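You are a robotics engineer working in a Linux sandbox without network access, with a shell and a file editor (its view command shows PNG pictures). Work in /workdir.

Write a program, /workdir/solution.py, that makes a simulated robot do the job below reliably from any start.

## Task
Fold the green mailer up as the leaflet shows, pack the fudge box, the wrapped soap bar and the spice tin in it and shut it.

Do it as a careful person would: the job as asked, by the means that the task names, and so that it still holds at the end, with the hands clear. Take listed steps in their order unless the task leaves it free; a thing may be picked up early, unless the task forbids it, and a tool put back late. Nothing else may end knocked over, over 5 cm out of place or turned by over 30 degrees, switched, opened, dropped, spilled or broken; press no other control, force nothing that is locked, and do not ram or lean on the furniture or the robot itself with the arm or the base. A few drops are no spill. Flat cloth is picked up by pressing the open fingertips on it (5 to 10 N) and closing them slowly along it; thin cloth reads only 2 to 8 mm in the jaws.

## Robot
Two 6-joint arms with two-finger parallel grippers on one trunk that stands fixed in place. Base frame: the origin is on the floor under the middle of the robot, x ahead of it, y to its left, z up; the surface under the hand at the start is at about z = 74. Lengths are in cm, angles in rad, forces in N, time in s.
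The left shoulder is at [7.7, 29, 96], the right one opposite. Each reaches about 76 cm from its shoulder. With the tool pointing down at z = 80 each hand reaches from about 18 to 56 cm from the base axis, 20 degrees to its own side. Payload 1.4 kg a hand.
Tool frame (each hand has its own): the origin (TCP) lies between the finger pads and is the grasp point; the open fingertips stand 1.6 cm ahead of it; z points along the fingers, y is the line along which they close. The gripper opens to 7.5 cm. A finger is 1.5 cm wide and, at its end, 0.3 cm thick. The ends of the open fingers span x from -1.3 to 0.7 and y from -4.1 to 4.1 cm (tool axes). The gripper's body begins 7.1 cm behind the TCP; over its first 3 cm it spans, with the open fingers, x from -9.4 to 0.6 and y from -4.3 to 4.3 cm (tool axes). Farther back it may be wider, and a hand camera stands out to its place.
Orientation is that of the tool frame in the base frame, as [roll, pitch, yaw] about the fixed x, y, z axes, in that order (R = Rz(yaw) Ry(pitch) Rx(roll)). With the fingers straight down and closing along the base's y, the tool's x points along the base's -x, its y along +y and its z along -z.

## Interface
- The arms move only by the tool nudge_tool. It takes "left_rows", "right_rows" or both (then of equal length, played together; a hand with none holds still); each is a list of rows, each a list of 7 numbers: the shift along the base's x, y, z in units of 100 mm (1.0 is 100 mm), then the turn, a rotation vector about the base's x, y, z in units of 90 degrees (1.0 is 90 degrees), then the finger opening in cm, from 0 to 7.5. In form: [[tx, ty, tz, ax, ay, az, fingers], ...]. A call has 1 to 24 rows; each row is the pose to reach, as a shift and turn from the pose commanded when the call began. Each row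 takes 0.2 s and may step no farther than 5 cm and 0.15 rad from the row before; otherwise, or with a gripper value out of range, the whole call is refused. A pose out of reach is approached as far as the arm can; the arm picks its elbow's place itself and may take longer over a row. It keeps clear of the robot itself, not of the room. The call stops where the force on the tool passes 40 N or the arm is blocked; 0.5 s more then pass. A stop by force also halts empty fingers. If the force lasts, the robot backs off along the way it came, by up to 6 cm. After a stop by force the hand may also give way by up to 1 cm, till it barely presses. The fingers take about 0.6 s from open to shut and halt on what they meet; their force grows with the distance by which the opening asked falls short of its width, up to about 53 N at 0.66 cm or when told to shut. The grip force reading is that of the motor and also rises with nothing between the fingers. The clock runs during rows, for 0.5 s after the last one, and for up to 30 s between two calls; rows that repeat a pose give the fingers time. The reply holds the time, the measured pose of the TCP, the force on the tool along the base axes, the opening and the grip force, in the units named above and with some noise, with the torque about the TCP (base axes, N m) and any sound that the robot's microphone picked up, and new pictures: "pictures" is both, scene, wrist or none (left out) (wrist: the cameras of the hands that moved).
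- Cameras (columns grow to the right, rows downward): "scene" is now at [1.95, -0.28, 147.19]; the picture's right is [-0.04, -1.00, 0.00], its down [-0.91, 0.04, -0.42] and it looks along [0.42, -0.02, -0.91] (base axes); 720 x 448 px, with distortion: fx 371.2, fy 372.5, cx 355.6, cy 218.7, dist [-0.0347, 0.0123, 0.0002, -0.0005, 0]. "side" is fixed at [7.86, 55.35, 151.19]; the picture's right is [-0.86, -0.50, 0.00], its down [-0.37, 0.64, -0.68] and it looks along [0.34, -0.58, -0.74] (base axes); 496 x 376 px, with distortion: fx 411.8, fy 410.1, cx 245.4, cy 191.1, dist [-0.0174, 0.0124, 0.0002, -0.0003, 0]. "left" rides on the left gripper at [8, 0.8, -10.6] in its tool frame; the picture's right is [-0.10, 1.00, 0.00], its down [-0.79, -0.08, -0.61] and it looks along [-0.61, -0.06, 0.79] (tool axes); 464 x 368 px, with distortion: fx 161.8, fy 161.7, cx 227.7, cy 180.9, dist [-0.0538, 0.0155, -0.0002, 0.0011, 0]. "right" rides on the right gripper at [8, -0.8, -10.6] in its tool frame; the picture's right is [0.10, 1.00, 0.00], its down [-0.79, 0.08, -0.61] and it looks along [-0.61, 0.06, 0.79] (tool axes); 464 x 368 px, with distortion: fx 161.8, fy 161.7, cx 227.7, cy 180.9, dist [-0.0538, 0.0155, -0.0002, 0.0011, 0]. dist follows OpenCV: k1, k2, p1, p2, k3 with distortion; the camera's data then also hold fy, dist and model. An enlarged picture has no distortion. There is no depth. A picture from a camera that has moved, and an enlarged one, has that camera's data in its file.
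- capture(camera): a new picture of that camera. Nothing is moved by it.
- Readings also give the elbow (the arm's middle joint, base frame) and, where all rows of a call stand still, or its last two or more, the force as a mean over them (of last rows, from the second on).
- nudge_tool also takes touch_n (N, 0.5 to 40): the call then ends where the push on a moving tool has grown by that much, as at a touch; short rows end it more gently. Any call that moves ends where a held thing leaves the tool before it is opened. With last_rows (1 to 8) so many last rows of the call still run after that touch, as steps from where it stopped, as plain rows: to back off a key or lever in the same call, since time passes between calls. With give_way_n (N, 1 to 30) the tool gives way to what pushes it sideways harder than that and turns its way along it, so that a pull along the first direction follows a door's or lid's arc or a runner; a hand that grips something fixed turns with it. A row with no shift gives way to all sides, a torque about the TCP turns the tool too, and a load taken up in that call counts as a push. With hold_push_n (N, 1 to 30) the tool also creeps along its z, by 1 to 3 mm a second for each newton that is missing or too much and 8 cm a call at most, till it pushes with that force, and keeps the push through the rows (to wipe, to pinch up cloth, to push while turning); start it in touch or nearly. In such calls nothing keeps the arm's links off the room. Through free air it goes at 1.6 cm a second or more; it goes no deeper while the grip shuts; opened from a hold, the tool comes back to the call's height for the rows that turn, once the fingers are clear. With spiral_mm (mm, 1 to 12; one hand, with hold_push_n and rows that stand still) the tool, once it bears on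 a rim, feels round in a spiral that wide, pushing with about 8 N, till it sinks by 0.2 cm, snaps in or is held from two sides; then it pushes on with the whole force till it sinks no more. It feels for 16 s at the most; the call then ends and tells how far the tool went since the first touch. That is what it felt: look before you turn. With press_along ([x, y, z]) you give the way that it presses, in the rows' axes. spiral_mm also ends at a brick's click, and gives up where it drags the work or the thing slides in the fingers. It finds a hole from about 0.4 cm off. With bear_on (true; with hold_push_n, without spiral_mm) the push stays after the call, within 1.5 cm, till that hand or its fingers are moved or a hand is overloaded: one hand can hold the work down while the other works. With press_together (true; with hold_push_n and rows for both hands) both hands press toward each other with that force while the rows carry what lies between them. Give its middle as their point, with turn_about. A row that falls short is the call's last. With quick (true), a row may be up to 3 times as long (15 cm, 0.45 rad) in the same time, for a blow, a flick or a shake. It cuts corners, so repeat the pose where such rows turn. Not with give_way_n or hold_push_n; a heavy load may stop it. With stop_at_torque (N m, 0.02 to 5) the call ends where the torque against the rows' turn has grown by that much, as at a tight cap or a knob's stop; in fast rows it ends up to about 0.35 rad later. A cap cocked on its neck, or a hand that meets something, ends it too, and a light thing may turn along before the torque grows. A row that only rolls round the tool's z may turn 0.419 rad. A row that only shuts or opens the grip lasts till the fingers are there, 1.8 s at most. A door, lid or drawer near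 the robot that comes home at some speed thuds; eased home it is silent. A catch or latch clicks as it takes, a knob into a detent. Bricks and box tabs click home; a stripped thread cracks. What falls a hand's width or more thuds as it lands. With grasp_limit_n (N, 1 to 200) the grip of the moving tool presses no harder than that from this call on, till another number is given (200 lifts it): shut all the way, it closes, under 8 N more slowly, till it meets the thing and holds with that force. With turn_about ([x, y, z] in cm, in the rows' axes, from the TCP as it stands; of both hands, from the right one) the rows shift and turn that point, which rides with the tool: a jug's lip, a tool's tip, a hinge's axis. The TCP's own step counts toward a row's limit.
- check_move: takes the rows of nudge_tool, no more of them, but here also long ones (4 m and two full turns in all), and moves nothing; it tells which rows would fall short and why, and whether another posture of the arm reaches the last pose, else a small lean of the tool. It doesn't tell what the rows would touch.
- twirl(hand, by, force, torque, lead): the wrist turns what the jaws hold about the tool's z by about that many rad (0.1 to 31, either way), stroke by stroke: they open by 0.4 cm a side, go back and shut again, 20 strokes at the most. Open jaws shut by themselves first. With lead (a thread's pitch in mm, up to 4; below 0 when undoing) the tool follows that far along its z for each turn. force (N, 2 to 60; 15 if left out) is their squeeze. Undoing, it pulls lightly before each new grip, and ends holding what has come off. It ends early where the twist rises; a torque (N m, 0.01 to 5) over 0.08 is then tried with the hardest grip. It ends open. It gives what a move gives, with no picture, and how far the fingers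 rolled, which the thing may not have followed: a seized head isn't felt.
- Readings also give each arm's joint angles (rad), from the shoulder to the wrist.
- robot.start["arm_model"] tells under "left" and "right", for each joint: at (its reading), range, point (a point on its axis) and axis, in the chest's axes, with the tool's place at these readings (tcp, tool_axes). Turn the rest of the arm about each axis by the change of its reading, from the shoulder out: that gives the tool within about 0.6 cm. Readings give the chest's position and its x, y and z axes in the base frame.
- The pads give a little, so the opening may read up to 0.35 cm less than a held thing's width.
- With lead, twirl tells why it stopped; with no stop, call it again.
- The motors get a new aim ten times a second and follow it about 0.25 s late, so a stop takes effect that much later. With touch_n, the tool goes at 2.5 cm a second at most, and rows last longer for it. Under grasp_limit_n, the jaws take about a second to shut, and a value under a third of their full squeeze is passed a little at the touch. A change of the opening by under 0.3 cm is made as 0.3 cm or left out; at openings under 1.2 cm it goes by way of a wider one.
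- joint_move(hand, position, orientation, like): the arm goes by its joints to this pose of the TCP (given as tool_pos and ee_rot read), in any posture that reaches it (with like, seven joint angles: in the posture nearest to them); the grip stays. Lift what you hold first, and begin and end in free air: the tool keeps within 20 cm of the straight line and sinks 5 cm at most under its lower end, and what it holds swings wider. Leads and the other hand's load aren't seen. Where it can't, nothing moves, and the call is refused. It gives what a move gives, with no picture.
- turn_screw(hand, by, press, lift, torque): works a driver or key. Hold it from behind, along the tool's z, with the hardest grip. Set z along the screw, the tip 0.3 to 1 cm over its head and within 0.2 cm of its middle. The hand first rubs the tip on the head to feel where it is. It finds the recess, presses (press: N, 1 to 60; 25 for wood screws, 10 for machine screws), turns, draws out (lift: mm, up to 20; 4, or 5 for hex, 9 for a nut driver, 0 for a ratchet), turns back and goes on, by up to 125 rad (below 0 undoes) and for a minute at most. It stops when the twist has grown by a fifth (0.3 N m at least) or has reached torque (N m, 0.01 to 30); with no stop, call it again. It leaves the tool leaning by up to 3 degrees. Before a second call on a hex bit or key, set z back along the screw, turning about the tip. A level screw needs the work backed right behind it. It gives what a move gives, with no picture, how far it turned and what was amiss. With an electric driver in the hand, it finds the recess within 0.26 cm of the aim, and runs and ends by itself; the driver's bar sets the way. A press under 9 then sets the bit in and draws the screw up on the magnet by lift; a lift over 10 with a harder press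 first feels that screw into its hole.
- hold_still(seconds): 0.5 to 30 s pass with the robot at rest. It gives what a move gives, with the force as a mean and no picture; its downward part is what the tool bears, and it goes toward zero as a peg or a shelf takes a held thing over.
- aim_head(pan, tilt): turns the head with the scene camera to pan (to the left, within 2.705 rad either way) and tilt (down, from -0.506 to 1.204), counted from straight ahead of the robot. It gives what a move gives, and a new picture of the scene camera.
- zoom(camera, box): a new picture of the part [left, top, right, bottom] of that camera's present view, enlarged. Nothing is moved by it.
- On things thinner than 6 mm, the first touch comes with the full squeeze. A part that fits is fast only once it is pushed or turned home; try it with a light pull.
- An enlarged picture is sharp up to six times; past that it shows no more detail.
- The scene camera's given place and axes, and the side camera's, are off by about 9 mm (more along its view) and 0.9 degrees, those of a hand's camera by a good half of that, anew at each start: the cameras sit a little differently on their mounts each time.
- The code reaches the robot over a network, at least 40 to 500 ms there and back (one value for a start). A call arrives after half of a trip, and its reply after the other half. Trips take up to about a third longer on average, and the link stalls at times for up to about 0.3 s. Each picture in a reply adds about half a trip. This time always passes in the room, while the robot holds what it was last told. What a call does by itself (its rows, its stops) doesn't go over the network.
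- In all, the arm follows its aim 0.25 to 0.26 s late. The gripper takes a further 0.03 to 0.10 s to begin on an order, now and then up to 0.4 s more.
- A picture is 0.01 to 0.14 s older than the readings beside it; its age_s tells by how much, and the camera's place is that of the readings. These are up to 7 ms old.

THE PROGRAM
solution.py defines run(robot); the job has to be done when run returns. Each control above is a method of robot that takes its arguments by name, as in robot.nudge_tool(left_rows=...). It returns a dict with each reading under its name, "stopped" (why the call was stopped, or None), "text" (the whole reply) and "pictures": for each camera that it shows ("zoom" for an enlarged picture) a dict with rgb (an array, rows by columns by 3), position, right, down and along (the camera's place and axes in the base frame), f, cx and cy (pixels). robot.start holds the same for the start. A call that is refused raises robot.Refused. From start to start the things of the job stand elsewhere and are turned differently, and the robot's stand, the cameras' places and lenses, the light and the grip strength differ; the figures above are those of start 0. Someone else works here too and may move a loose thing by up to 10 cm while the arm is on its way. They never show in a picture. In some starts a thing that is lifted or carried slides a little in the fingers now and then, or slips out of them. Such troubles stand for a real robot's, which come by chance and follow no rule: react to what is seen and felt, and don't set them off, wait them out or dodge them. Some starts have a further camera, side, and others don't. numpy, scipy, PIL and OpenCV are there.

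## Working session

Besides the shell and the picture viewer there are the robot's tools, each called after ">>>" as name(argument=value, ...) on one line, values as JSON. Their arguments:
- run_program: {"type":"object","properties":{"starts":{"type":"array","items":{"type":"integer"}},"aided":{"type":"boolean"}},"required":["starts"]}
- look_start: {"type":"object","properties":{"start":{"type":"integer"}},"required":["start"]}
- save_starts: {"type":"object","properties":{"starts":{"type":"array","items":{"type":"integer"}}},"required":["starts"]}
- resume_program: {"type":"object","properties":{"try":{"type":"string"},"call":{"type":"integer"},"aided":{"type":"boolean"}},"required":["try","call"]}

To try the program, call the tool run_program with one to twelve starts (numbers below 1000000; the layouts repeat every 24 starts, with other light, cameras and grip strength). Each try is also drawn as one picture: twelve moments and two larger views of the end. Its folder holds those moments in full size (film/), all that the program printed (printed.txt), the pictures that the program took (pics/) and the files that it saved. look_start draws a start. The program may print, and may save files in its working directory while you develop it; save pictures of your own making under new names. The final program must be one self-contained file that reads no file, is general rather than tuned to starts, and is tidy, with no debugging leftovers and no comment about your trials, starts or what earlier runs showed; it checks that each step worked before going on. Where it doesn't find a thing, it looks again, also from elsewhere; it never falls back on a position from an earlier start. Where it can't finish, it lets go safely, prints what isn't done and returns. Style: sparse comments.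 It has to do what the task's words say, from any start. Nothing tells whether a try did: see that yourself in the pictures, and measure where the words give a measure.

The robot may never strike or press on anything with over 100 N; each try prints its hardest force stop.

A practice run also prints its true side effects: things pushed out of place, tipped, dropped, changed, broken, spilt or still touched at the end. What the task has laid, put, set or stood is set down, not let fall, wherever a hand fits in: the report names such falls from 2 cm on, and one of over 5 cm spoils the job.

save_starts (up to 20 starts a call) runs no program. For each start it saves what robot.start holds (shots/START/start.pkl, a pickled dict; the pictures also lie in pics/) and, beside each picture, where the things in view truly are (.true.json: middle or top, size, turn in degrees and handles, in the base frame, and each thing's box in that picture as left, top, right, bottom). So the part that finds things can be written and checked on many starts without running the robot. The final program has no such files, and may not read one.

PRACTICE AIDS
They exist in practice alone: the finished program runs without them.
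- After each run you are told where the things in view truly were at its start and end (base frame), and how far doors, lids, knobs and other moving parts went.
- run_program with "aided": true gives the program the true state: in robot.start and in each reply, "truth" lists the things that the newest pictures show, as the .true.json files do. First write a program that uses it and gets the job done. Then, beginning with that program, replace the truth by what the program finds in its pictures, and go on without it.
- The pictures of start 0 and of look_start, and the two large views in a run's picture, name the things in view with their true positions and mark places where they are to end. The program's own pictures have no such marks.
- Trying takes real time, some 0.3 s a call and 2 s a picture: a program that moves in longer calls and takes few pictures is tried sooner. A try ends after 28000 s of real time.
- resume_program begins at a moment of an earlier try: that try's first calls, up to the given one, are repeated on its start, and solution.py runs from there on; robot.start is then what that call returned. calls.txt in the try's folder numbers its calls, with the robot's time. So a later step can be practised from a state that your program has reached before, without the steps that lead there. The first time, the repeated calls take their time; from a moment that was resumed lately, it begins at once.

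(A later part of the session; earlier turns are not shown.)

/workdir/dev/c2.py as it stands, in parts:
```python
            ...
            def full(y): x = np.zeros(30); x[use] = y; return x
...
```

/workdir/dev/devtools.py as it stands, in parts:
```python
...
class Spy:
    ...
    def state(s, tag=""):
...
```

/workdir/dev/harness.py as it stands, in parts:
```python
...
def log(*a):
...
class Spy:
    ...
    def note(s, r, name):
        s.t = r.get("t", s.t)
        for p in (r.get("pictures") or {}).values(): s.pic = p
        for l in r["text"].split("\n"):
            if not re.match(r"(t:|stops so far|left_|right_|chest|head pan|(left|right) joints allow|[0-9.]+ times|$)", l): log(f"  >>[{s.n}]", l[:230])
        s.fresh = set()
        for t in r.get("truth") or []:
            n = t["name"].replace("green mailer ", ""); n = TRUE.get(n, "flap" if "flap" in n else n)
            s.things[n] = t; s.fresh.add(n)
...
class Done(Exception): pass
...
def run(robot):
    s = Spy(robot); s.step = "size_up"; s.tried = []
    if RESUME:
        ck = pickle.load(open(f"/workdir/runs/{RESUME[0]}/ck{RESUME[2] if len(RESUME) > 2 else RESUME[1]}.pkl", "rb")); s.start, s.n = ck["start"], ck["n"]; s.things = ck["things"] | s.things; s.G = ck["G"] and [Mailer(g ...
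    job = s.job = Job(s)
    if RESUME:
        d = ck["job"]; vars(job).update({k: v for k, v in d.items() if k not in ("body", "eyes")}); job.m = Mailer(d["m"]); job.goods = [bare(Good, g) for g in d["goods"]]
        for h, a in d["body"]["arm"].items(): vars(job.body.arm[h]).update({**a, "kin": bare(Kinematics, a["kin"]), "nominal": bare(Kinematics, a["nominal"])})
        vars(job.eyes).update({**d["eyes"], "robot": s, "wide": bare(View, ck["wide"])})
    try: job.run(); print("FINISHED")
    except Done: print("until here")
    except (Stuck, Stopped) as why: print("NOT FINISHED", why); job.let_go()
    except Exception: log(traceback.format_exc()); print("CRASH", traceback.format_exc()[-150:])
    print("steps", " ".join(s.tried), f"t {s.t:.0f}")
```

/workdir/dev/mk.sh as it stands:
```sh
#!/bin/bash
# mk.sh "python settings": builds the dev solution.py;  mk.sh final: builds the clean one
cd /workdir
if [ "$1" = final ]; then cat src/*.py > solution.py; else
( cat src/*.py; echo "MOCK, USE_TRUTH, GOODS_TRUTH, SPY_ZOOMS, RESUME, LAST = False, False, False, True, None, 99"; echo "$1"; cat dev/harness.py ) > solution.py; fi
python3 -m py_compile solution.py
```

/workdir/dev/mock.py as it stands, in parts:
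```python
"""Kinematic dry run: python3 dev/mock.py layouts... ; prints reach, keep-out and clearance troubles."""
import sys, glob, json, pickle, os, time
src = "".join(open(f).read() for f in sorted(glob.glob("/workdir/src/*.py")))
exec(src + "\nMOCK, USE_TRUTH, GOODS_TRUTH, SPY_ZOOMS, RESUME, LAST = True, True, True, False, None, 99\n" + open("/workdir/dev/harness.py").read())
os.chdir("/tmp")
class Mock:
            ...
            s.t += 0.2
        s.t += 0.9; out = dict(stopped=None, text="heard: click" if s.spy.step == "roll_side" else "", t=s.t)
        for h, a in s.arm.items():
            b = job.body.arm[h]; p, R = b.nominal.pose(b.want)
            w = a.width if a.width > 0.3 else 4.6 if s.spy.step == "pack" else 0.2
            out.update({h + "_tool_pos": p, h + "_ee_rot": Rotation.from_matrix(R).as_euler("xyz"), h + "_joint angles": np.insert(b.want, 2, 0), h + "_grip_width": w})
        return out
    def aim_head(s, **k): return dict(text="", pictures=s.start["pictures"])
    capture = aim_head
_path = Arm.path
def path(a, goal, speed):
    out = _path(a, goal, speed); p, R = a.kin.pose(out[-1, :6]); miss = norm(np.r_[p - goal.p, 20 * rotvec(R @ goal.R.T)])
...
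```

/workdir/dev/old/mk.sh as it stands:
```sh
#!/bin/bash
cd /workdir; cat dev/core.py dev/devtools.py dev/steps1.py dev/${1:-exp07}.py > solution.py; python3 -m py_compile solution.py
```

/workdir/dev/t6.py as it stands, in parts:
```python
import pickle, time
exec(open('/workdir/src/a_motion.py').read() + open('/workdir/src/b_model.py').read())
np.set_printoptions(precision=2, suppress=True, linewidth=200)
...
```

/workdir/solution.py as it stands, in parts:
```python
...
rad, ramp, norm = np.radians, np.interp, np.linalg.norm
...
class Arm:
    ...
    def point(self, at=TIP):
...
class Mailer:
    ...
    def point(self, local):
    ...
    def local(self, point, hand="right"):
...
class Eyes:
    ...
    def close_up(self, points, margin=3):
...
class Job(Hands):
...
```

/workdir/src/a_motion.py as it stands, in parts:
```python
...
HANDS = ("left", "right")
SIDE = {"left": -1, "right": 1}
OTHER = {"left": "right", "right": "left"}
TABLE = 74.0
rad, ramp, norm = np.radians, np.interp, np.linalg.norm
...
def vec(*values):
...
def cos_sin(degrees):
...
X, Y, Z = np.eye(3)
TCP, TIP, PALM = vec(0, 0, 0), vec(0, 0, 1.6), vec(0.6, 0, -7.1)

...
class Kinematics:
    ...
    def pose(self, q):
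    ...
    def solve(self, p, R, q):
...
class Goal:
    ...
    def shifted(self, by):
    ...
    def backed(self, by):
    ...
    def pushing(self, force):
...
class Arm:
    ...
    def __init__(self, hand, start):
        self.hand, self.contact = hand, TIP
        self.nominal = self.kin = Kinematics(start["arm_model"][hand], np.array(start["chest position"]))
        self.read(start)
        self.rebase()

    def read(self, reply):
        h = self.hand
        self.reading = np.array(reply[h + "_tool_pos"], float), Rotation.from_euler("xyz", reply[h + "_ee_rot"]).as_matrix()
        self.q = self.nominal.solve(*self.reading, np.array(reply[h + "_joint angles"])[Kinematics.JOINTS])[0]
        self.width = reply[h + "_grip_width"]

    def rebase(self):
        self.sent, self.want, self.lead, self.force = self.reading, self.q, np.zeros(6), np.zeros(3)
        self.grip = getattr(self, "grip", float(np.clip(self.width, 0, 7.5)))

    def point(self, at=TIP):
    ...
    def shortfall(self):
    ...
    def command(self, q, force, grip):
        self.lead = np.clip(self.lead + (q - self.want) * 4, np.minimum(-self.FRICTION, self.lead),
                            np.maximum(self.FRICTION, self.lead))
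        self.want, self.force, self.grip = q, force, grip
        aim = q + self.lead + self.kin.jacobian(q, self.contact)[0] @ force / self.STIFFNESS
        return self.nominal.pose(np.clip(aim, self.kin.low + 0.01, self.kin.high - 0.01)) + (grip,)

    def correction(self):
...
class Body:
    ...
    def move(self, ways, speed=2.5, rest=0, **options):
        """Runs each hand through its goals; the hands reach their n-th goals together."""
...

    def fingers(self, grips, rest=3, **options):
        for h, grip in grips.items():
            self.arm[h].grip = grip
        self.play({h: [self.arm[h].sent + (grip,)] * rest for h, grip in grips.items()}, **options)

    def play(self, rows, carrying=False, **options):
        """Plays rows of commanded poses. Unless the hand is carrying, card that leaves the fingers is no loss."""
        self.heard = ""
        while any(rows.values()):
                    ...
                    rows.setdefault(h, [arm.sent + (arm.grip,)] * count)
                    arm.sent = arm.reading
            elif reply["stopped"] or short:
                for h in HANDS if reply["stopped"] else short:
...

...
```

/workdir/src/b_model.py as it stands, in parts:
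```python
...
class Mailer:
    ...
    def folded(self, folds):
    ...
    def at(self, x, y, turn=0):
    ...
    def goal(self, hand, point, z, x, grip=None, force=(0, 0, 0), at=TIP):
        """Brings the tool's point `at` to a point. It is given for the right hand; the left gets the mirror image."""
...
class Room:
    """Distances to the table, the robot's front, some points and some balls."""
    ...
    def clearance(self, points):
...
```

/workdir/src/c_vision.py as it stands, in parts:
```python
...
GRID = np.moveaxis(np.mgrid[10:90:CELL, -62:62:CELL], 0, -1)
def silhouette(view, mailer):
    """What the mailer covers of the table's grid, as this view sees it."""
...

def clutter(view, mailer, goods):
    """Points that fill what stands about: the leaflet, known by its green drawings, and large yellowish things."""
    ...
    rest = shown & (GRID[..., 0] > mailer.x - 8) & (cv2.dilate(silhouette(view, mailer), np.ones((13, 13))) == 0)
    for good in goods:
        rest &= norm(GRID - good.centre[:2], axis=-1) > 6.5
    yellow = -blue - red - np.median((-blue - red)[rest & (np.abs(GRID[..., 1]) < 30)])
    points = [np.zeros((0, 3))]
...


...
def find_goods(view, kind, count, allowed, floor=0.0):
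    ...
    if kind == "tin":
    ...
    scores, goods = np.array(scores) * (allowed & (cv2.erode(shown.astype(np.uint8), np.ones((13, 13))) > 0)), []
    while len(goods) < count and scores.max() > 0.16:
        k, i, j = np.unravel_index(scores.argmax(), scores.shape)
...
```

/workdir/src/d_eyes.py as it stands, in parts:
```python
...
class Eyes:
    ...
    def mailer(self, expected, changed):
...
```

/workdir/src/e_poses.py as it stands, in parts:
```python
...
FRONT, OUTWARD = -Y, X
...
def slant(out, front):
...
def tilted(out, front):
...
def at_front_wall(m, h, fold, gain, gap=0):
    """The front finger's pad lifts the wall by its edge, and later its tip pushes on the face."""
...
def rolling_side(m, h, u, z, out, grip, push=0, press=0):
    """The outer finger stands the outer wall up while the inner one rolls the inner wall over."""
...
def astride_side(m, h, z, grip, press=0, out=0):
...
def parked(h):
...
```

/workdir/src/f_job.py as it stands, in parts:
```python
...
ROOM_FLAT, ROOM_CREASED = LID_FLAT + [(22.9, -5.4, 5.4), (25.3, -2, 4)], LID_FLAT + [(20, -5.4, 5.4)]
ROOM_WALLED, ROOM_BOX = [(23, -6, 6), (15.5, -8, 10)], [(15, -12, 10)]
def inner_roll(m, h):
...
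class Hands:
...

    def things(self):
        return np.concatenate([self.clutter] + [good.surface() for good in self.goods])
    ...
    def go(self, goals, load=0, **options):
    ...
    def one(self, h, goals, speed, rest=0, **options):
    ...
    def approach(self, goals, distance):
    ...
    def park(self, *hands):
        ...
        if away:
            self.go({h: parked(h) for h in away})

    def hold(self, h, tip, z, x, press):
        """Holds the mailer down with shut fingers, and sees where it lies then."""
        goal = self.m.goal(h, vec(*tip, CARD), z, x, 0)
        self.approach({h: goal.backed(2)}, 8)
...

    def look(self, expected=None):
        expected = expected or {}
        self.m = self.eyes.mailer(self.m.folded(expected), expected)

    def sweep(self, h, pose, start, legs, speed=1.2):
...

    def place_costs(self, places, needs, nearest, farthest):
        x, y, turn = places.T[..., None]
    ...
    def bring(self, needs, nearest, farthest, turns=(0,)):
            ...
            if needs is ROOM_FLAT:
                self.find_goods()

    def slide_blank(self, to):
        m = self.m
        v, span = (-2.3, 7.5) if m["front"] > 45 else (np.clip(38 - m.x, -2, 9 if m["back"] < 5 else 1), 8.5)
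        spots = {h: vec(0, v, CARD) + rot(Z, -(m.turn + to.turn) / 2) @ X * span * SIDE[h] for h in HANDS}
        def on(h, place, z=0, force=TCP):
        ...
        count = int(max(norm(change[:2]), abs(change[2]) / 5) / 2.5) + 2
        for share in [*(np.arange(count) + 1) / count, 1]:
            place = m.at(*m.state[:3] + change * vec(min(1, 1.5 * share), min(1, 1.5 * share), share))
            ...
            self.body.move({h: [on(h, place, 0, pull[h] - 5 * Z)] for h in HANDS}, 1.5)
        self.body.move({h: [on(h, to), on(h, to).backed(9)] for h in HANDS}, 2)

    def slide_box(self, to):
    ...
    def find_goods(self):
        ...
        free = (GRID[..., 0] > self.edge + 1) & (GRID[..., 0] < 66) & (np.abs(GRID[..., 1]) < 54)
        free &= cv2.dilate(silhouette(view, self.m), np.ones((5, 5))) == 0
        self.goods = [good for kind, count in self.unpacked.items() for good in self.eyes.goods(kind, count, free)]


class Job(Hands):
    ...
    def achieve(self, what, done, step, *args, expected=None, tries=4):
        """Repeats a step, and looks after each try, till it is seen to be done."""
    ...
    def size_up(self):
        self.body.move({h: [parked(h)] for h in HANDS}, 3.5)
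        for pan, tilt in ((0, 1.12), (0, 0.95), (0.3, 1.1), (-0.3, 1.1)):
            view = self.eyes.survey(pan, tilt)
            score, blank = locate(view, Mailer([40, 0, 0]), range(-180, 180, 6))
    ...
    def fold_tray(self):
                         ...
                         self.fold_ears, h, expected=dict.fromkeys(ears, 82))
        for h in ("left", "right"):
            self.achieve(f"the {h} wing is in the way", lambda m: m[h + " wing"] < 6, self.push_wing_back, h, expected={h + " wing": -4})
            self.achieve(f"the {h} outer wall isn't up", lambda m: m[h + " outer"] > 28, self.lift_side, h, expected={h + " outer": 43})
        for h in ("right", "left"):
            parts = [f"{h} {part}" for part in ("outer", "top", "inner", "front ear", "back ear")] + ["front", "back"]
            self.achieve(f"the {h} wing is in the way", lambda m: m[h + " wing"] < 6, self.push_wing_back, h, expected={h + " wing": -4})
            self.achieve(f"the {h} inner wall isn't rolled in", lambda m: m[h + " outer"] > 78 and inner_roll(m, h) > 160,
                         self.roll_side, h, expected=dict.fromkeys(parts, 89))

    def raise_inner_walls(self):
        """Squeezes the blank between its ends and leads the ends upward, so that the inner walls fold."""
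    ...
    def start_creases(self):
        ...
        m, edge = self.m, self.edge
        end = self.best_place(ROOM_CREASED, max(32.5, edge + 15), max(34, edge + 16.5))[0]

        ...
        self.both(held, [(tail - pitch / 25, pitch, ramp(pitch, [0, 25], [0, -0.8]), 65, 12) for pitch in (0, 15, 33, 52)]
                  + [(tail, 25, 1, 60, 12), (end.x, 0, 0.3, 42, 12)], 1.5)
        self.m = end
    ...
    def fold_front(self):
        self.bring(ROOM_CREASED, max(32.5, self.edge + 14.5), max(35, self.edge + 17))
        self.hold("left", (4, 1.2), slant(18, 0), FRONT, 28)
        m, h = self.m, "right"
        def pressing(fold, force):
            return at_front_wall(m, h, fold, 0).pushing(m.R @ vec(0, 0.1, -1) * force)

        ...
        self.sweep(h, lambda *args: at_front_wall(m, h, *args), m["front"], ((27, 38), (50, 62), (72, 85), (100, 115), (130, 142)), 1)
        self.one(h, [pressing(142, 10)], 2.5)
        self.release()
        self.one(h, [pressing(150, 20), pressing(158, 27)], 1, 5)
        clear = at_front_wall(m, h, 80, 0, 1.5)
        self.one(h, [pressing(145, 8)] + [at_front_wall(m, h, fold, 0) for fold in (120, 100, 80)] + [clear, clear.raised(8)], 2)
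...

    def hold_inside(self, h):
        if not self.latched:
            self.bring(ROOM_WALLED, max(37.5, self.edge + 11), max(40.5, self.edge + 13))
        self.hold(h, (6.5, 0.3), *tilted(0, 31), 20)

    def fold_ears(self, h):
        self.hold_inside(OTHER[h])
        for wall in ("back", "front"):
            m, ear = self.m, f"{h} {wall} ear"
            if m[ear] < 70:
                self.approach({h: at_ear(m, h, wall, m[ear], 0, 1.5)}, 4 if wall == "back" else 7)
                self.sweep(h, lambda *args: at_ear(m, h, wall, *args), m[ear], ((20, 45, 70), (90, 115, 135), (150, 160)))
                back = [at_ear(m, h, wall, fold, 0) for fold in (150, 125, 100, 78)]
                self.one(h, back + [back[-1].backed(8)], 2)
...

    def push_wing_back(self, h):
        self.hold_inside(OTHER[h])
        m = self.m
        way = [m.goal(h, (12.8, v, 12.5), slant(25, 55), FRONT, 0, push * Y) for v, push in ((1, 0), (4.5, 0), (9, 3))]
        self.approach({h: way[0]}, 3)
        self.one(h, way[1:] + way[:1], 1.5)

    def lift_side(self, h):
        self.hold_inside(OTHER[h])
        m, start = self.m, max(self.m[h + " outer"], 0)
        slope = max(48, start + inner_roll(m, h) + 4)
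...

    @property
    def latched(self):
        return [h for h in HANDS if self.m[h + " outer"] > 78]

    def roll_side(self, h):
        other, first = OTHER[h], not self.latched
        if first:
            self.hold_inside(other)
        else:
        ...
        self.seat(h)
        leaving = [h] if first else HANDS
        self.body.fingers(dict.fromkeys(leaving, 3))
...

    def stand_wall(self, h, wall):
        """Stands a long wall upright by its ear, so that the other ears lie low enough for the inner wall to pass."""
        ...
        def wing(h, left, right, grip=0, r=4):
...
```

```bash
cd /workdir
python3 - <<'E'
p='src/a_motion.py'; s=open(p).read()
s=s.replace("TCP, TIP, PALM = vec(0, 0, 0), vec(0, 0, 1.6), vec(0.6, 0, -7.1)","TCP, TIP, PALM, CAMERA = vec(0, 0, 0), vec(0, 0, 1.6), vec(0.6, 0, -7.1), vec(8, 0, -11.7)")
s=s.replace("""        self.read(start)
        self.rebase()
""","""        self.read(start)
        self.rebase()
        self.grip = 7.5
""")
s=s.replace("""        self.q = self.nominal.solve(*self.reading, np.array(reply[h + "_joint angles"])[Kinematics.JOINTS])[0]
        self.width = reply[h + "_grip_width"]
""","""        self.joints, self.width = np.array(reply[h + "_joint angles"], float), reply[h + "_grip_width"]
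        self.q = self.nominal.solve(*self.reading, self.joints[Kinematics.JOINTS])[0]
""")
s=s.replace("""        self.sent, self.want, self.lead, self.force = self.reading, self.q, np.zeros(6), np.zeros(3)
        self.grip = getattr(self, "grip", float(np.clip(self.width, 0, 7.5)))
""","""        self.sent, self.want, self.lead, self.force = self.reading, self.q, np.zeros(6), np.zeros(3)
        self.adrift = True
""")
s=s.replace("""        return self.nominal.pose(np.clip(aim, self.kin.low + 0.01, self.kin.high - 0.01)) + (grip,)
""","""        p, R = self.nominal.pose(np.clip(aim, self.kin.low + 0.01, self.kin.high - 0.01))
        x, _, z = p + R @ CAMERA
        return p + X * max(0, ramp(z, [94, 100], [19, 10]) - x), R, grip
""")
s=s.replace("""                    arm.sent = arm.reading
""","""                    arm.sent, arm.adrift = arm.reading, True
""")
s=s.replace("""    def fingers(self""","""    def anchor(self, h):
        \"\"\"A stop leaves the commanded pose only roughly known; a move by joints sets it outright.\"\"\"
        arm, (p, R) = self.arm[h], self.arm[h].sent
        try:
            arm.read(self.robot.joint_move(hand=h, position=p.tolist(), like=arm.joints.tolist(),
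                                           orientation=Rotation.from_matrix(R).as_euler("xyz").tolist()))
            arm.adrift = False
        except self.robot.Refused:
            pass

    def fingers(self""")
open(p,'w').write(s)

p='src/f_job.py'; s=open(p).read()
s=s.replace("""            self.go({h: parked(h) for h in away})
""","""            self.go({h: parked(h) for h in away})
        for h in hands:
            if self.body.arm[h].adrift:
                self.body.anchor(h)
""")
s=s.replace("""        self.body.move({h: [parked(h)] for h in HANDS}, 3.5)
""","""        self.body.move({h: [parked(h)] for h in HANDS}, 3.5)
        self.park(*HANDS)
""")
old=s[s.index("    def place_costs"):s.index("    def slide_blank")]
new='''    def crowding(self, places, needs):
        """For each place, by how much other things intrude on the room that is needed there."""
        x, y, turn = places.T[..., None]
        things = np.unique(np.round(self.things()[:, :2]), axis=0)
        (c, s), dx, dy = cos_sin(turn), things[:, 0] - x, things[:, 1] - y
        u, v = np.abs(dx * s - dy * c), dx * c + dy * s
        gaps = [np.maximum(u - half, np.maximum(low - v, v - high)).min(1, initial=9) for half, low, high in needs]
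        return np.maximum(1.5 - np.array(gaps), 0).sum(0)

    def best_place(self, needs, nearest, farthest, turns=(0,)):
        xs = np.arange(nearest + 0.5, farthest + 3.1, 0.5)
        places = np.stack(np.meshgrid(xs, np.arange(-5, 5.1), turns), -1).reshape(-1, 3)
        x, y, turn = places.T
        wanted = np.clip(self.m.x, nearest + 1, max(nearest + 1, farthest - 1))
        costs = 4 * self.crowding(places, needs) + np.maximum(x - farthest, 0) + 0.3 * np.abs(y) + 0.2 * np.abs(turn)
        return self.m.at(*places[np.argmin(costs + 0.05 * np.abs(x - wanted))])

    def bring(self, needs, nearest, farthest, turns=(0,)):
        """Slides the mailer to where it lies square, between these distances and clear of other things."""
        for slack in (0, 0.5, 1, 1.5):
            m, to = self.m, self.best_place(needs, nearest, farthest, turns)
            here, there = self.crowding(np.array([m.state[:3], to.state[:3]]), needs)
            if (nearest - 0.5 - slack / 2 < m.x < max(farthest, to.x) + 1 + slack and here < there + 0.8 + slack
                    and abs(m.y) < max(abs(to.y), 2) + 2 + slack and abs(m.turn) < max(abs(to.turn) + 4, 8) + 3 * slack):
                return
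            self.slide_box(to) if self.latched else self.slide_blank(to)
            self.m = to
            self.park(*HANDS)
            self.look(moved=True)
            if needs is ROOM_FLAT:
                self.find_goods()

'''
s=s.replace(old,new)
s=s.replace("""        for share in [*(np.arange(count) + 1) / count, 1]:""","""        for share in [*(np.arange(count) + 1) / count, 1, 1]:""")
s=s.replace("""        self.body.move({h: [on(h, to), on(h, to).backed(9)] for h in HANDS}, 2)
""","""            if share == 1 and max(norm(arm.shortfall[:2]) for arm in self.body.arm.values()) < 0.7:
                break
        ends = {h: on(h, to).shifted(-arm.shortfall) for h, arm in self.body.arm.items()}
        self.body.move({h: [end.pushing(-5 * Z), end, end.backed(9)] for h, end in ends.items()}, 2)
""")
s=s.replace("""    def look(self, expected=None):
        expected = expected or {}
        self.m = self.eyes.mailer(self.m.folded(expected), expected)
""","""    def look(self, expected=None, moved=False):
        expected = expected or {}
        self.m = self.eyes.mailer(self.m.folded(expected), expected)
""")
s=s.replace("""        free &= cv2.dilate(silhouette(view, self.m), np.ones((5, 5))) == 0
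""","""        free &= cv2.dilate(silhouette(view, self.m), np.ones((5, 5))) == 0
        free &= Room(self.clutter).clearance(np.dstack([GRID, np.full(free.shape, TABLE + 5)])) > 1
""")
s=s.replace("""        self.find_goods()
        self.clutter = clutter(view, self.m, self.goods)
""","""        self.clutter = clutter(view, self.m)
        self.find_goods()
""")
s=s.replace("""    @property
    def latched(self):
        return [h for h in HANDS if self.m[h + " outer"] > 78]

""","")
s=s.replace("""    def things(self):""","""    @property
    def latched(self):
        return [h for h in HANDS if self.m[h + " outer"] > 78]

    def things(self):""")
old=s[s.index('        for h in ("left", "right"):\n            self.achieve(f"the {h} wing'):s.index("    def raise_inner_walls")]
new='''        for h in ("left", "right"):
            self.achieve(f"the {h} outer wall isn't up", lambda m: m[h + " outer"] > 28, self.lift_side, h, expected={h + " outer": 43})
        for h in sorted(HANDS, key=lambda h: self.m[h + " wing"] - SIDE[h]):
            parts = [f"{h} {part}" for part in ("outer", "top", "inner", "front ear", "back ear")] + ["front", "back"]
            self.achieve(f"the {h} wing is in the way", lambda m: m[h + " wing"] < 6 or not self.latched,
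                         self.push_wing_back, h, expected={h + " wing": -4})
            self.achieve(f"the {h} inner wall isn't rolled in", lambda m: m[h + " outer"] > 78 and inner_roll(m, h) > 160,
                         self.roll_side, h, expected=dict.fromkeys(parts, 89))

'''
s=s.replace(old,new)
s=s.replace("""max(34, edge + 16.5))[0]""","""max(34, edge + 16.5))""")
s=s.replace("""(end.x, 0, 0.3, 42, 12)], 1.5)""","""(end.x + 0.8, 0, 0.3, 42, 12)], 1.5)""")
old=s[s.index("        self.one(h, [pressing(142, 10)], 2.5)"):s.index("        clear = at_front_wall(m, h, 80, 0, 1.5)")]
s=s.replace(old,"        self.one(h, [pressing(142, 10), pressing(148, 19), pressing(154, 25)], 1, 5)\n")
s=s.replace("vec(0, 0.1, -1) * force","vec(0, 0.3, -1) * force")
s=s.replace('self.hold("left", (4, 1.2), slant(18, 0), FRONT, 28)','self.hold("left", (4, 1.7), slant(18, 0), FRONT, 26)')
s=s.replace("""    def hold_inside(self, h):
        if not self.latched:
            self.bring(ROOM_WALLED, max(37.5, self.edge + 11), max(40.5, self.edge + 13))
        self.hold(h, (6.5, 0.3), *tilted(0, 31), 20)
""","""    def hold_inside(self, h):
        self.bring(ROOM_WALLED, max(37.5, self.edge + 11), max(40.5, self.edge + 13))
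        self.hold(h, (6.5, 0.3), *tilted(0, 31), 20)

    def hold_side(self, h):
        self.go({h: astride_side(self.m, h, 8.5, 3.5)})
        self.one(h, [astride_side(self.m, h, *args) for args in ((2.5, 3.5), (2, 1.2), (1.8, 0, 6, -3))], 1.5, 3)
        self.look()

    def leave_sides(self, *hands):
        self.body.fingers(dict.fromkeys(hands, 3))
        self.body.move({h: [astride_side(self.m, h, z, 3) for z in (2.5, 8.5)] for h in hands}, 1.5)
""")
old=s[s.index("    def push_wing_back"):s.index("    def lift_side")]
new='''    def push_wing_back(self, h):
        self.hold_side(OTHER[h])
        m = self.m
        way = [m.goal(h, (12.8, v, 12.5), slant(25, 55), FRONT, 0, push * Y) for v, push in ((1, 0), (4.5, 0), (9, 3))]
        self.approach({h: way[0]}, 3)
        self.one(h, way[1:] + way[:1], 1.5)
        self.park(h)
        self.leave_sides(OTHER[h])

'''
s=s.replace(old,new)
old=s[s.index("        if first:\n            self.hold_inside(other)"):s.index("        m = self.m\n        self.go({h: rolling_side(m, h, 23")]
s=s.replace(old,"        self.hold_inside(other) if first else self.hold_side(other)\n")
old=s[s.index("        leaving = [h] if first"):s.index("    def stand_wall")]
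s=s.replace(old,"        self.leave_sides(*([h] if first else HANDS))\n\n")
open(p,'w').write(s)

p='src/c_vision.py'; s=open(p).read()
s=s.replace("def clutter(view, mailer, goods):","def clutter(view, mailer):")
s=s.replace("""    for good in goods:
        rest &= norm(GRID - good.centre[:2], axis=-1) > 6.5
""","")
s=s.replace("""scores.max() > 0.16:""","""scores.max() > (0.16 if kind == "tin" else 0.3):""")
open(p,'w').write(s)
p='dev/harness.py'; s=open(p).read()
s=s.replace("[0-9.]+ times|$)","[0-9.]+ times|taken|$)")
s=s.replace("""vars(job.body.arm[h]).update({**a,""","""vars(job.body.arm[h]).update({"adrift": True, **a,""")
open(p,'w').write(s)
p='dev/mock.py'; s=open(p).read()
s=s.replace("    capture = aim_head\n","    capture = aim_head\n    def joint_move(s, **k): raise KeyError()\n")
open(p,'w').write(s)
E
python3 dev/mock.py 7 1 2>&1 | tail -30; dev/mk.sh "USE_TRUTH=GOODS_TRUTH=True; RESUME=('080_start7', 8)"
```

```text
layout 7
FINISHED
steps 1 2 3 4 5 6 7 8 9 11 13 14 15 16 17 18 19 20 t 751
   6 fold_ears: left keepout 0.0
   6 fold_ears: right keepout 0.0
   16 pack: left route -0.1
   cpu 15
layout 1
FINISHED
steps 1 2 3 4 5 6 7 8 9 11 13 14 15 16 17 18 19 20 t 770
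   3 fold_front: right route 0.6
   3 fold_front: right clutter/body 1.1
   4 raise_back: left keepout 0.0
   5 fold_back: left keepout 0.0
   6 fold_ears: left keepout 0.0
   13 roll_side: left keepout 0.0
   cpu 18
```

>>> resume_program(try="080_start7", call=311, aided=true)

```text
start 7: the program ran to its end; ended at 848 s after 148 calls; force stops 1, the hardest at 40 N; side effects: none; picture: runs/081_start7/film.png
truly, at the start (base frame, cm): green mailer middle [36.7, -3.3, 74.1], turned -53.0 degrees; fudge box middle [35.0, -34.4, 75.0], turned -104.0 degrees; green mailer inside top [37.0, -3.1, 74.3], turned -53.0 degrees; wrapped soap bar middle [49.4, -33.0, 75.0], turned -94.0 degrees; spice tin middle [44.8, 30.7, 75.0], turned -104.0 degrees; green mailer right front ear middle [37.0, -18.1, 74.1], turned to -0.0 degrees (shut 90.0, open 0.0); green mailer front wall middle [29.7, -8.5, 74.1], turned to 0.0 degrees (shut 90.0, open 0.0); green mailer right outer wall middle [44.4, -13.7, 74.1], turned to -0.0 degrees (shut 90.0, open 0.0); green mailer right wall top middle [46.4, -16.4, 74.1], turned to 0.0 degrees (shut 90.0, open 0.0); green mailer left outer wall middle [28.9, 7.0, 74.1], turned to -0.0 degrees (shut 90.0, open 0.0); green mailer left wall top middle [26.9, 9.7, 74.1], turned to 0.0 degrees (shut 90.0, open 0.0); green mailer right inner wall middle [48.4, -19.1, 74.1], turned to 0.0 degrees (shut 90.0, open 0.0); green mailer left front ear middle [22.6, 1.2, 74.1], turned to -0.0 degrees (shut 90.0, open 0.0); green mailer left inner wall middle [24.9, 12.4, 74.1], turned to 0.0 degrees (shut 90.0, open 0.0); green mailer left back ear middle [36.3, 11.4, 74.1], turned to 0.0 degrees (shut 90.0, open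 0.0); green mailer back wall middle [43.6, 1.9, 74.1], turned to -0.0 degrees (shut 90.0, open 0.0)
truly, at the end (base frame, cm): green mailer middle [25.4, 39.7, 79.7], turned -106.0 degrees; fudge box middle [35.0, -34.4, 75.0], turned -104.0 degrees; green mailer inside top [25.6, 39.6, 79.3], turned -106.0 degrees; wrapped soap bar middle [49.4, -33.0, 75.0], turned -94.0 degrees; spice tin middle [44.8, 30.7, 75.0], turned -104.0 degrees; green mailer front wall middle [27.5, 39.1, 85.9], turned to 87.9 degrees (shut 90.0, open 0.0); green mailer right front ear middle [25.2, 29.8, 83.4], turned to 89.5 degrees (shut 90.0, open 0.0); green mailer left front ear middle [30.4, 48.2, 83.4], turned to 88.7 degrees (shut 90.0, open 0.0); green mailer right inner wall middle [25.9, 30.0, 80.2], turned to 93.0 degrees (shut 90.0, open 0.0); green mailer right wall top middle [28.6, 28.9, 80.6], turned to 86.3 degrees (shut 90.0, open 0.0); green mailer right outer wall middle [25.6, 29.4, 80.2], turned to 89.5 degrees (shut 90.0, open 0.0); green mailer left inner wall middle [34.3, 48.3, 80.6], turned to 75.1 degrees (shut 90.0, open 0.0); green mailer left outer wall middle [30.9, 50.3, 80.1], turned to 51.2 degrees (shut 90.0, open 0.0); green mailer left wall top middle [34.0, 51.4, 80.5], turned to 37.8 degrees (shut 90.0, open 0.0); green mailer right back ear middle [26.1, 29.6, 76.9], turned to 89.5 degrees (shut 90.0, open 0.0); green mailer left back ear middle [31.4, 48.1, 76.9], turned to 85.3 degrees (shut 90.0, open 0.0)
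truly, parts that move: green mailer right front ear turns from 90 (shut) to 0 (open) degrees: -0 at the start, -7.9 to 172 on the way, 89.5 at the end; green mailer front wall turns from 90 (shut) to 0 (open) degrees: 0 at the start, 0 to 138.4 on the way, 87.9 at the end; green mailer right outer wall turns from 90 (shut) to 0 (open) degrees: -0 at the start, -7.3 to 100 on the way, 89.5 at the end; green mailer right wall top turns from 90 (shut) to 0 (open) degrees: 0 at the start, -2 to 86.5 on the way, 86.3 at the end; green mailer left outer wall turns from 90 (shut) to 0 (open) degrees: -0 at the start, -6.9 to 92 on the way, 51.2 at the end; green mailer left wall top turns from 90 (shut) to 0 (open) degrees: 0 at the start, -2 to 72.7 on the way, 37.8 at the end; green mailer right inner wall turns from 90 (shut) to 0 (open) degrees: 0 at the start, 0 to 130.8 on the way, 93 at the end; green mailer left front ear turns from 90 (shut) to 0 (open) degrees: -0 at the start, -7.9 to 172 on the way, 88.7 at the end
pack was stopped: out of reach
NOT FINISHED out of reach
steps 8 9 11 12 13 14 t 848
```

```bash
cd /workdir; cut -c1-175 runs/081_start7/log.txt | sed 's/  */ /g' | head -150
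```

```text
== 8 lift_side ('left',) call 311 t 538
 [312] r[ 6.9 -5.1 8.6] d[-0.4 0.2 0.3] g0.0 | box(38.9,0.8,-3) front=63 back=62 LFE=94 LBE=85 RI=38 RFE=94 RBE=84 fudge[35.5 -2. 1. ]t0 soap[33.4 12.3 1. ]t0 spice[-30.
 [313] r[ 6.7 -1.2 1.7] d[-0.2 0.5 0.3] g0.0 | 
 [314] r[ 6.8 -0.3 0.3] d[-0.3 0.6 -0. ] g0.0 | 
LOOK[317] (39.0,0.8,-3) front=63 back=63 LI=36? LFE=94 LBE=85 LW=17? RI=38 RFE=93 RBE=84
 [318] l[23.1 -0.4 6.1] d[-0.1 0.4 0.3] g5.0 | LI=36
 [319] l[18.4 -0. 2.1] d[0. 0. 0.1] g0.2 | LT=3 LI=45
 [320] l[9.5 0.1 9.7] d[-0. -0.1 0. ] g0.2 | LO=92 LT=-2 LI=1 LBE=94
 [321] l[16.1 -0.2 13. ] d[0.1 0.2 0.1] g4.6 | LO=44 LT=1 LI=24 LW=17
 [322] | LBE=85
 [324] r[ 6.8 -4.8 8.7] d[-0.3 -0.1 0.2] g0.0 | RO=-3
LOOK[329] (39.0,0.8,-2) front=63 back=63 LO=43 LI=24 LFE=94 LBE=85 LW=17 RO=-3 RI=38 RFE=93 RBE=84?
== 9 lift_side ('right',) call 329 t 572
 [330] l[ 6.6 -5.1 8.6] d[-0.1 0.2 0.3] g0.0 | 
 [331] l[ 6.7 -1.1 1.7] d[-0.2 0.4 0.3] g0.0 | 
 [332] l[ 6.4 -0.4 0.2] d[0.1 0.7 0.1] g0.0 | box(39.2,0.7,-2)
LOOK[335] (39.2,0.7,-2) front=63 back=64 LO=43 LI=24 LFE=94 LBE=85 LW=17 RO=-3? RI=38? RFE=93 RBE=84
 [336] r[23.1 -0.5 6. ] d[-0.1 0.5 0.4] g5.0 | RO=-0
 [337] r[18.4 -0.3 2.1] d[0.1 0.3 0.1] g0.2 | RI=46
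 [338] r[ 9.4 -0. 9.7] d[0. 0. 0.] g0.2 | RO=92 RI=2 RBE=93
 [339] r[16. -0.3 12.9] d[0.2 0.3 0.1] g4.6 | RO=43 RI=23
 [340] | RBE=84
 [341] l[ 6.5 -4.9 9. ] d[ 0.1 -0.1 -0.1] g0.0 | 
LOOK[345] (39.3,0.7,-2) front=63 back=64 LO=43 LI=24 LFE=94 LBE=85 LW=17 RO=43 RI=23 RFE=93 RBE=84?
== 11 roll_side ('right',) call 345 t 606
 [346] l[ 6.4 -5. 8.6] d[0.1 0.1 0.3] g0.0 | 
 [347] l[ 6.5 -1.1 1.7] d[-0. 0.4 0.3] g0.0 | 
 [348] l[ 6.4 -0.4 0.2] d[0.1 0.7 0.1] g0.0 | 
LOOK[351] (39.3,0.7,-2) front=63 back=64 LO=43 LI=24 LFE=94 LBE=85 LW=17 RO=43? RI=23? RFE=93 RBE=84
 [352] r[21.4 2. 8.6] d[ 0. 0.1 -0. ] g4.6 | 
 [353] r[19.4 1.4 5.7] d[-0.2 0.1 0.2] g4.6 | 
 [354] r[7.8 3.2 6.2] d[ 0.7 -0.1 -0.6] g4.6 | RO=100 RT=11 RI=71 RFE=116 RBE=115
 [355] l[ 6.4 -4.6 8.8] d[ 0.1 -0.3 0. ] g0.0 | RI=78 RFE=107 RBE=106
 [356] l[ 9.9 -6.2 9.1] d[ 0. -1.3 0.1] g4.0 | 
 [357] l[10. -4. 4.2] d[-0.1 0.3 0.3] g4.0 | 
 [358] l[ 9.9 -2.8 2.7] d[0. 0.2 0.2] g4.0 | RO=97
 [359] l[ 9.4 -2.4 3. ] d[ 0.3 -0.1 -0.1] g0.2 | LFE=90
 [360] l[ 9.6 -1.4 0.8] d[0.1 0. 0.3] g0.2 | front=92 RO=91 RI=87 RFE=100 RBE=91
 [361] l[ 9.4 -1.3 1.1] d[ 0.3 -0.2 0.2] g3.0 | box(39.4,1.5,-2) front=79 LO=36 RO=84 RI=93 RFE=94 RBE=86
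 [362] l[ 9.7 -3.8 8.8] d[ 0. -0.3 -0. ] g3.0 | 
 [363] l[ 9.8 1.4 10.2] d[ 0.1 -0.1 -0.1] g4.0 | 
 [364] l[9.7 3. 4.3] d[0.2 0.3 0.2] g4.0 | 
 [365] l[9.7 3.7 2.5] d[0.2 0.4 0.1] g4.0 | 
 [366] l[9.4 4.1 2.8] d[ 0.3 -0.1 -0.2] g0.2 | box(39.3,0.8,-3) LBE=91 RO=87
 [367] l[9.5 2.5 1.3] d[0.2 0.4 0.1] g0.2 | back=91 RBE=89
 [368] r[8. 2.3 3.4] d[0. 0.8 0.8] g4.6 | box(39.1,1.0,-5) lid=-3 RI=124 RFE=90
 [369] r[8.1 2.3 2.5] d[0.1 0.8 0.6] g3.8 | RO=90 RT=14 RI=131
 >>[370] stopped in row 2 (right hand): the held thing left the tool; the commanded pose is now the measured one
 [371] r[8.7 2.7 2.3] d[0.1 0.4 0.1] g2.4 | RT=38 RI=124
 >>[372] stopped in row 2 (right hand): the held thing left the tool; the commanded pose is now the measured one
 [373] r[9.4 3. 2.3] d[0.1 0.1 0.1] g1.2 | box(39.3,0.9,-3) RT=53
 [374] l[9.4 2.7 1.5] d[ 0.3 0.3 -0. ] g3.0 | LO=32 LBE=86
 [375] l[ 9.7 -2.3 7.4] d[0. 0.2 0.4] g3.0 | box(39.0,0.9,-2) LW=12 RI=121
 [376] | RT=56
 [378] r[9.5 2.9 2.2] d[0. 0.2 0. ] g0.8 | box(38.7,0.8,-1)
 [379] r[9.5 3. 2. ] d[0. 0.1 0. ] g1.1 | back=88
 [380] r[9.6 3. 1.8] d[-0.1 0.1 -0.2] g1.1 | RT=61 RI=117
 [381] r[10. 2.6 1.2] d[-0.5 0.5 0.4] g1.0 | front=82 RT=68 RI=110
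 [382] r[10.1 2.5 1. ] d[-0.6 0.6 0.6] g0.8 | 
 >>[383] heard: click, click
 [383] r[9.7 2.8 1.5] d[-0.1 0.3 0.1] g1.3 | RT=80 RI=99
 [384] r[9.4 3.1 1.9] d[ 0.1 -0. -0.1] g1.3 | box(38.7,0.7,1) front=87
 [385] r[9.4 3.1 1.9] d[ 0.1 -0. -0.1] g3.0 | box(38.4,0.0,2)
 [386] r[ 9.6 -3.6 8.4] d[-0. -0.2 0.1] g3.0 | 
 [387] | LO=35
LOOK[391] (38.3,0.0,2) front=88 back=88 LO=35 LI=24 LFE=90 LBE=85 LW=12 RO=90 RT=81 RI=98 RFE=90 RBE=89?
== 12 push_wing_back ('left',) call 391 t 699
 [392] r[ 9.5 -3.8 8.4] d[ 0. -0. 0.1] g3.6 | 
 [393] r[9.1 3.3 2.2] d[ 0.4 -0.2 -0.4] g0.8 | box(39.0,0.5,3)
LOOK[396] (39.0,0.5,3) front=88 back=88 LO=35? LI=24? LFE=90 LBE=85 LW=12? RO=90 RT=82 RI=98 RFE=90 RBE=90
 [397] l[13.6 -1.3 14.3] d[-0. -0. -0.2] g0.0 | 
 [398] l[12.8 0.5 11.9] d[0. 0.5 0.6] g0.0 | 
 [399] l[12.8 1.1 12.5] d[ 0. -0.1 -0. ] g0.0 | LW=-3
 [401] r[9.9 2.2 1.6] d[0.2 0.1 0.2] g3.0 | RT=84 RI=96
 [402] r[ 9.5 -3.7 8.5] d[ 0.1 -0.1 -0. ] g3.0 | 
LOOK[406] (39.0,0.5,3) front=88 back=88 LO=35 LI=24 LFE=90 LBE=85 LW=-3 RO=90 RT=84 RI=96 RFE=90 RBE=90?
== 13 roll_side ('left',) call 406 t 732
 [407] r[10. -4.1 8. ] d[-0.4 0.3 0.5] g3.5 | 
 [408] r[8.9 3.4 2.5] d[ 0.7 -0.3 -0.7] g0.9 | box(39.9,1.2,4)
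LOOK[411] (39.9,1.2,4) front=88 back=88 LO=35? LI=24? LFE=90 LBE=85 LW=-3? RO=90 RT=84 RI=97 RFE=90 RBE=90
 [412] l[21.5 1.6 8.3] d[-0.1 0.5 0.3] g4.5 | 
 [413] l[19.4 1.3 5.7] d[-0.2 0.2 0.2] g4.5 | 
 [414] l[7.7 3.2 6.2] d[ 0.8 -0.1 -0.7] g4.5 | box(40.9,0.5,-0) LO=90 LT=20 LI=71 LBE=90
 [415] l[7.9 2.6 3.6] d[0.2 0.5 0.5] g4.5 | LO=86 LI=118
 [416] l[8.3 2.2 2. ] d[-0.1 0.9 1.1] g3.9 | LO=90 LT=17 LI=137
 >>[417] stopped in row 2 (left hand): the held thing left the tool; the commanded pose is now the measured one
 [418] l[8.4 2.3 1.9] d[0.4 0.8 0.5] g2.5 | LT=27 LI=133
 >>[419] stopped in row 2 (left hand): the held thing left the tool; the commanded pose is now the measured one
 [420] l[9. 2.4 1.8] d[0.4 0.7 0.6] g1.3 | box(40.9,0.8,1) LT=52 LI=123
 [421] l[9.3 2.5 1.8] d[0.3 0.6 0.4] g0.8 | LT=57
 [422] l[9.1 2.5 1.7] d[0.4 0.6 0.3] g1.3 | 
 [423] l[9.3 2.2 1.2] d[0.3 0.9 0.4] g1.0 | LT=69 LI=111
 [424] l[9.2 1.9 0.9] d[0.3 1.2 0.7] g1.3 | LI=107
 [425] l[9.4 1.8 0.7] d[0.1 1.3 0.9] g0.8 | LT=73
 [426] l[9.1 2. 1. ] d[0.4 1.1 0.6] g1.3 | LT=69
 [427] l[9.3 2.4 1.4] d[0.2 0.7 0.4] g0.8 | LI=110
 [428] l[9.4 2.3 1.4] d[0.2 0.8 0.6] g1.2 | 
 [429] l[9.4 2.2 1.1] d[0.2 0.9 0.5] g1.2 | 
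 [430] l[9.5 1.8 0.7] d[0. 1.3 0.9] g1.2 | 
 [431] l[9.5 1.7 0.5] d[0. 1.4 1.1] g0.8 | LT=72
 [432] l[9.2 2. 1. ] d[0.3 1.1 0.6] g1.3 | 
 [433] l[9.3 2.4 1.4] d[0.3 0.7 0.4] g0.8 | LT=69
 [434] l[9.3 2.3 1.4] d[0.2 0.8 0.6] g1.2 | 
 [435] l[9.4 2.2 1.2] d[0.2 0.9 0.4] g1.2 | 
 [436] l[9.5 1.9 0.8] d[0.1 1.2 0.8] g1.2 | 
 [437] l[9.7 1.7 0.5] d[-0.1 1.4 1.1] g0.8 | LI=112
 [438] l[9.2 2. 1. ] d[0.3 1.1 0.6] g1.4 | LI=109
 [439] l[9.4 2.4 1.4] d[0.2 0.7 0.4] g0.8 | LI=112
 [440] l[9.4 2.4 1.4] d[0.1 0.7 0.4] g1.2 | LT=64
 [441] l[9.4 2.3 1.4] d[0.1 0.8 0.4] g3.1 r[10.2 2.1 1.7] d[ 0. -0.1 0.1] g3.0 | box(40.9,1.3,-0) LT=58 LI=109 RI=93
 [442] l[ 9.9 -3.9 8.3] d[-0.3 0.1 0.2] g2.8 r[ 9.7 -4. 8.3] d[-0.1 0.2 0.2] g3.0 | box(36.1,3.4,9) LT=49 LI=104
 [443] | box(23.0,30.7,1) base=45 LT=60 LI=120
LOOK[448] (22.6,30.5,-0) base=45 front=88 back=88 LO=90 LT=60 LI=120 LFE=90 LBE=90 LW=-3 RO=90? RT=86 RI=93 RFE=90? RBE=90?
== 14 pack ('block', 5.4) call 448 t 815
 >>[449] heard: thud
 >>[450] right hand out of reach, approached as far as the arm can: row 18 (row 18: joint 4 at its end (1 is at the shoulder); short by 1.4 cm and 0.017 rad)
 [450] l[ 8.3 9.6 14.3] d[ 1.3 -13.4 -5.8] g3.5 r[12. 5. 15.4] d[0. 0. 0.] g3.5 | box(21.0,41.0,-16) base=82 LO=51 LT=38 LI=75 LBE=85
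PRINT pack was stopped: out of reach
 [451] l[ 7.3 7.1 19.4] d[ 1. 2.4 -5.1] g5.2 | lid=-0
 [452] l[ 7.4 2.9 26.6] d[ 1.1 2.2 -5.7] g5.2 | 
 [453] l[ 7.7 8. 29. ] d[ 0.5 1.5 -5.7] g5.2 | 
 [454] r[12.2 4.8 15.2] d[0.1 0. 0.2] g5.0 | 
 >>[455] left hand out of reach, approached as far as the arm can: row 12 (row 12: joint 4 at its end (1 is at the shoulder); short by 0.3 cm and 0.052 rad)
 [455] l[ 8.1 5.1 27.6] d[-0. 0. 0.] g2.0 r[52.9 18.7 21.6] d[ 17.6 -14. 0.8] g2.0 | 
PRINT NOT FINISHED out of reach
 [456] l[ 8.1 5.1 27.6] d[-0. -0. -0.] g3.5 | 
 >>[457] right hand out of reach, approached as far as the arm can: row 4 (row 4: joint 4 at its end (1 is at the shoulder); short by 0.7 cm and 0.0 rad)
 [457] r[49.4 22.6 22.2] d[0. 0. 0.] g1.0 | 
 [458] r[48.2 27.2 31.3] d[ 0.6 -0.5 0.4] g3.5 | 
 [459] r[48.8 31.7 31.6] d[ 0.5 -0.1 0.6] g3.5 | 
PRINT steps 8 9 11 12 13 14 t 848
```

```bash
cd /workdir; sed -i 's#cat dev/harness.py ) > solution.py#cat dev/harness.py $2 ) > solution.py#' dev/mk.sh
cat > dev/x1.py <<'E'

def fine(job, h, tag):
    T = job.body.robot.things; a = job.body.arm[h]; g = lambda n: T[n]["now"] if n in T else np.nan
    O, t, i = g(h + " outer"), g(h + " top"), g(h + " inner")
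    u = 9.8 + 6.13 * np.cos(rad(O)) + 0.64 * np.cos(rad(O + t)) + 6.3 * np.cos(rad(O + t + i)); z = 0.15 + 6.13 * np.sin(rad(O)) + 0.64 * np.sin(rad(O + t)) + 6.3 * np.sin(rad(O + t + i))
    R = a.kin.pose(a.q)[1]
    log(f"FINE {tag}: O{O:.1f} T{t:.1f} I{i:.1f} tab u{u:.2f} z{z:.2f} FE{g(h + ' front ear'):.1f} BE{g(h + ' back ear'):.1f} f{g('front'):.1f} b{g('back'):.1f} g{a.width:.2f} F{job.body.robot.last[h + '_gripper_force']} palm{job.m.local(a.point(PALM), h)} tilt{np.degrees(np.arccos(-R[2, 2])):.0f}", "CLICK" * ("click" in job.body.heard))
_note = Spy.note
def note(s, r, name):
    _note(s, r, name)
    if "left_gripper_force" in r: s.last = r
Spy.note = note
def seat(self, h):
    arm = self.body.arm[h]; arm.contact = PALM
    self.eyes.close_up(self.m.point(vec((SIDE[h] * 6, -7, 0), (SIDE[h] * 14, 7, 8))), 2)
    for z, grip, press in PLAN:
        arm.grip = grip
        self.one(h, [astride_side(self.m, h, z, grip, press)], 1, 4); fine(self, h, (z, grip, press))
        if "click" in self.body.heard: break
    raise Done()
Job.seat = seat
E
dev/mk.sh "USE_TRUTH=GOODS_TRUTH=True; RESUME=('081_start7', 13); PLAN=[(2.2,1.3,0),(2.2,0.9,0),(1.8,0.9,5),(1.6,0.9,10),(1.6,0.9,15),(1.6,0.9,20),(1.6,0.9,25),(1.6,0.6,25),(1.6,1.0,25),(1.6,1.3,25),(1.6,0.9,25),(1.6,0.9,30)]" dev/x1.py
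```

```text
(no output)
```

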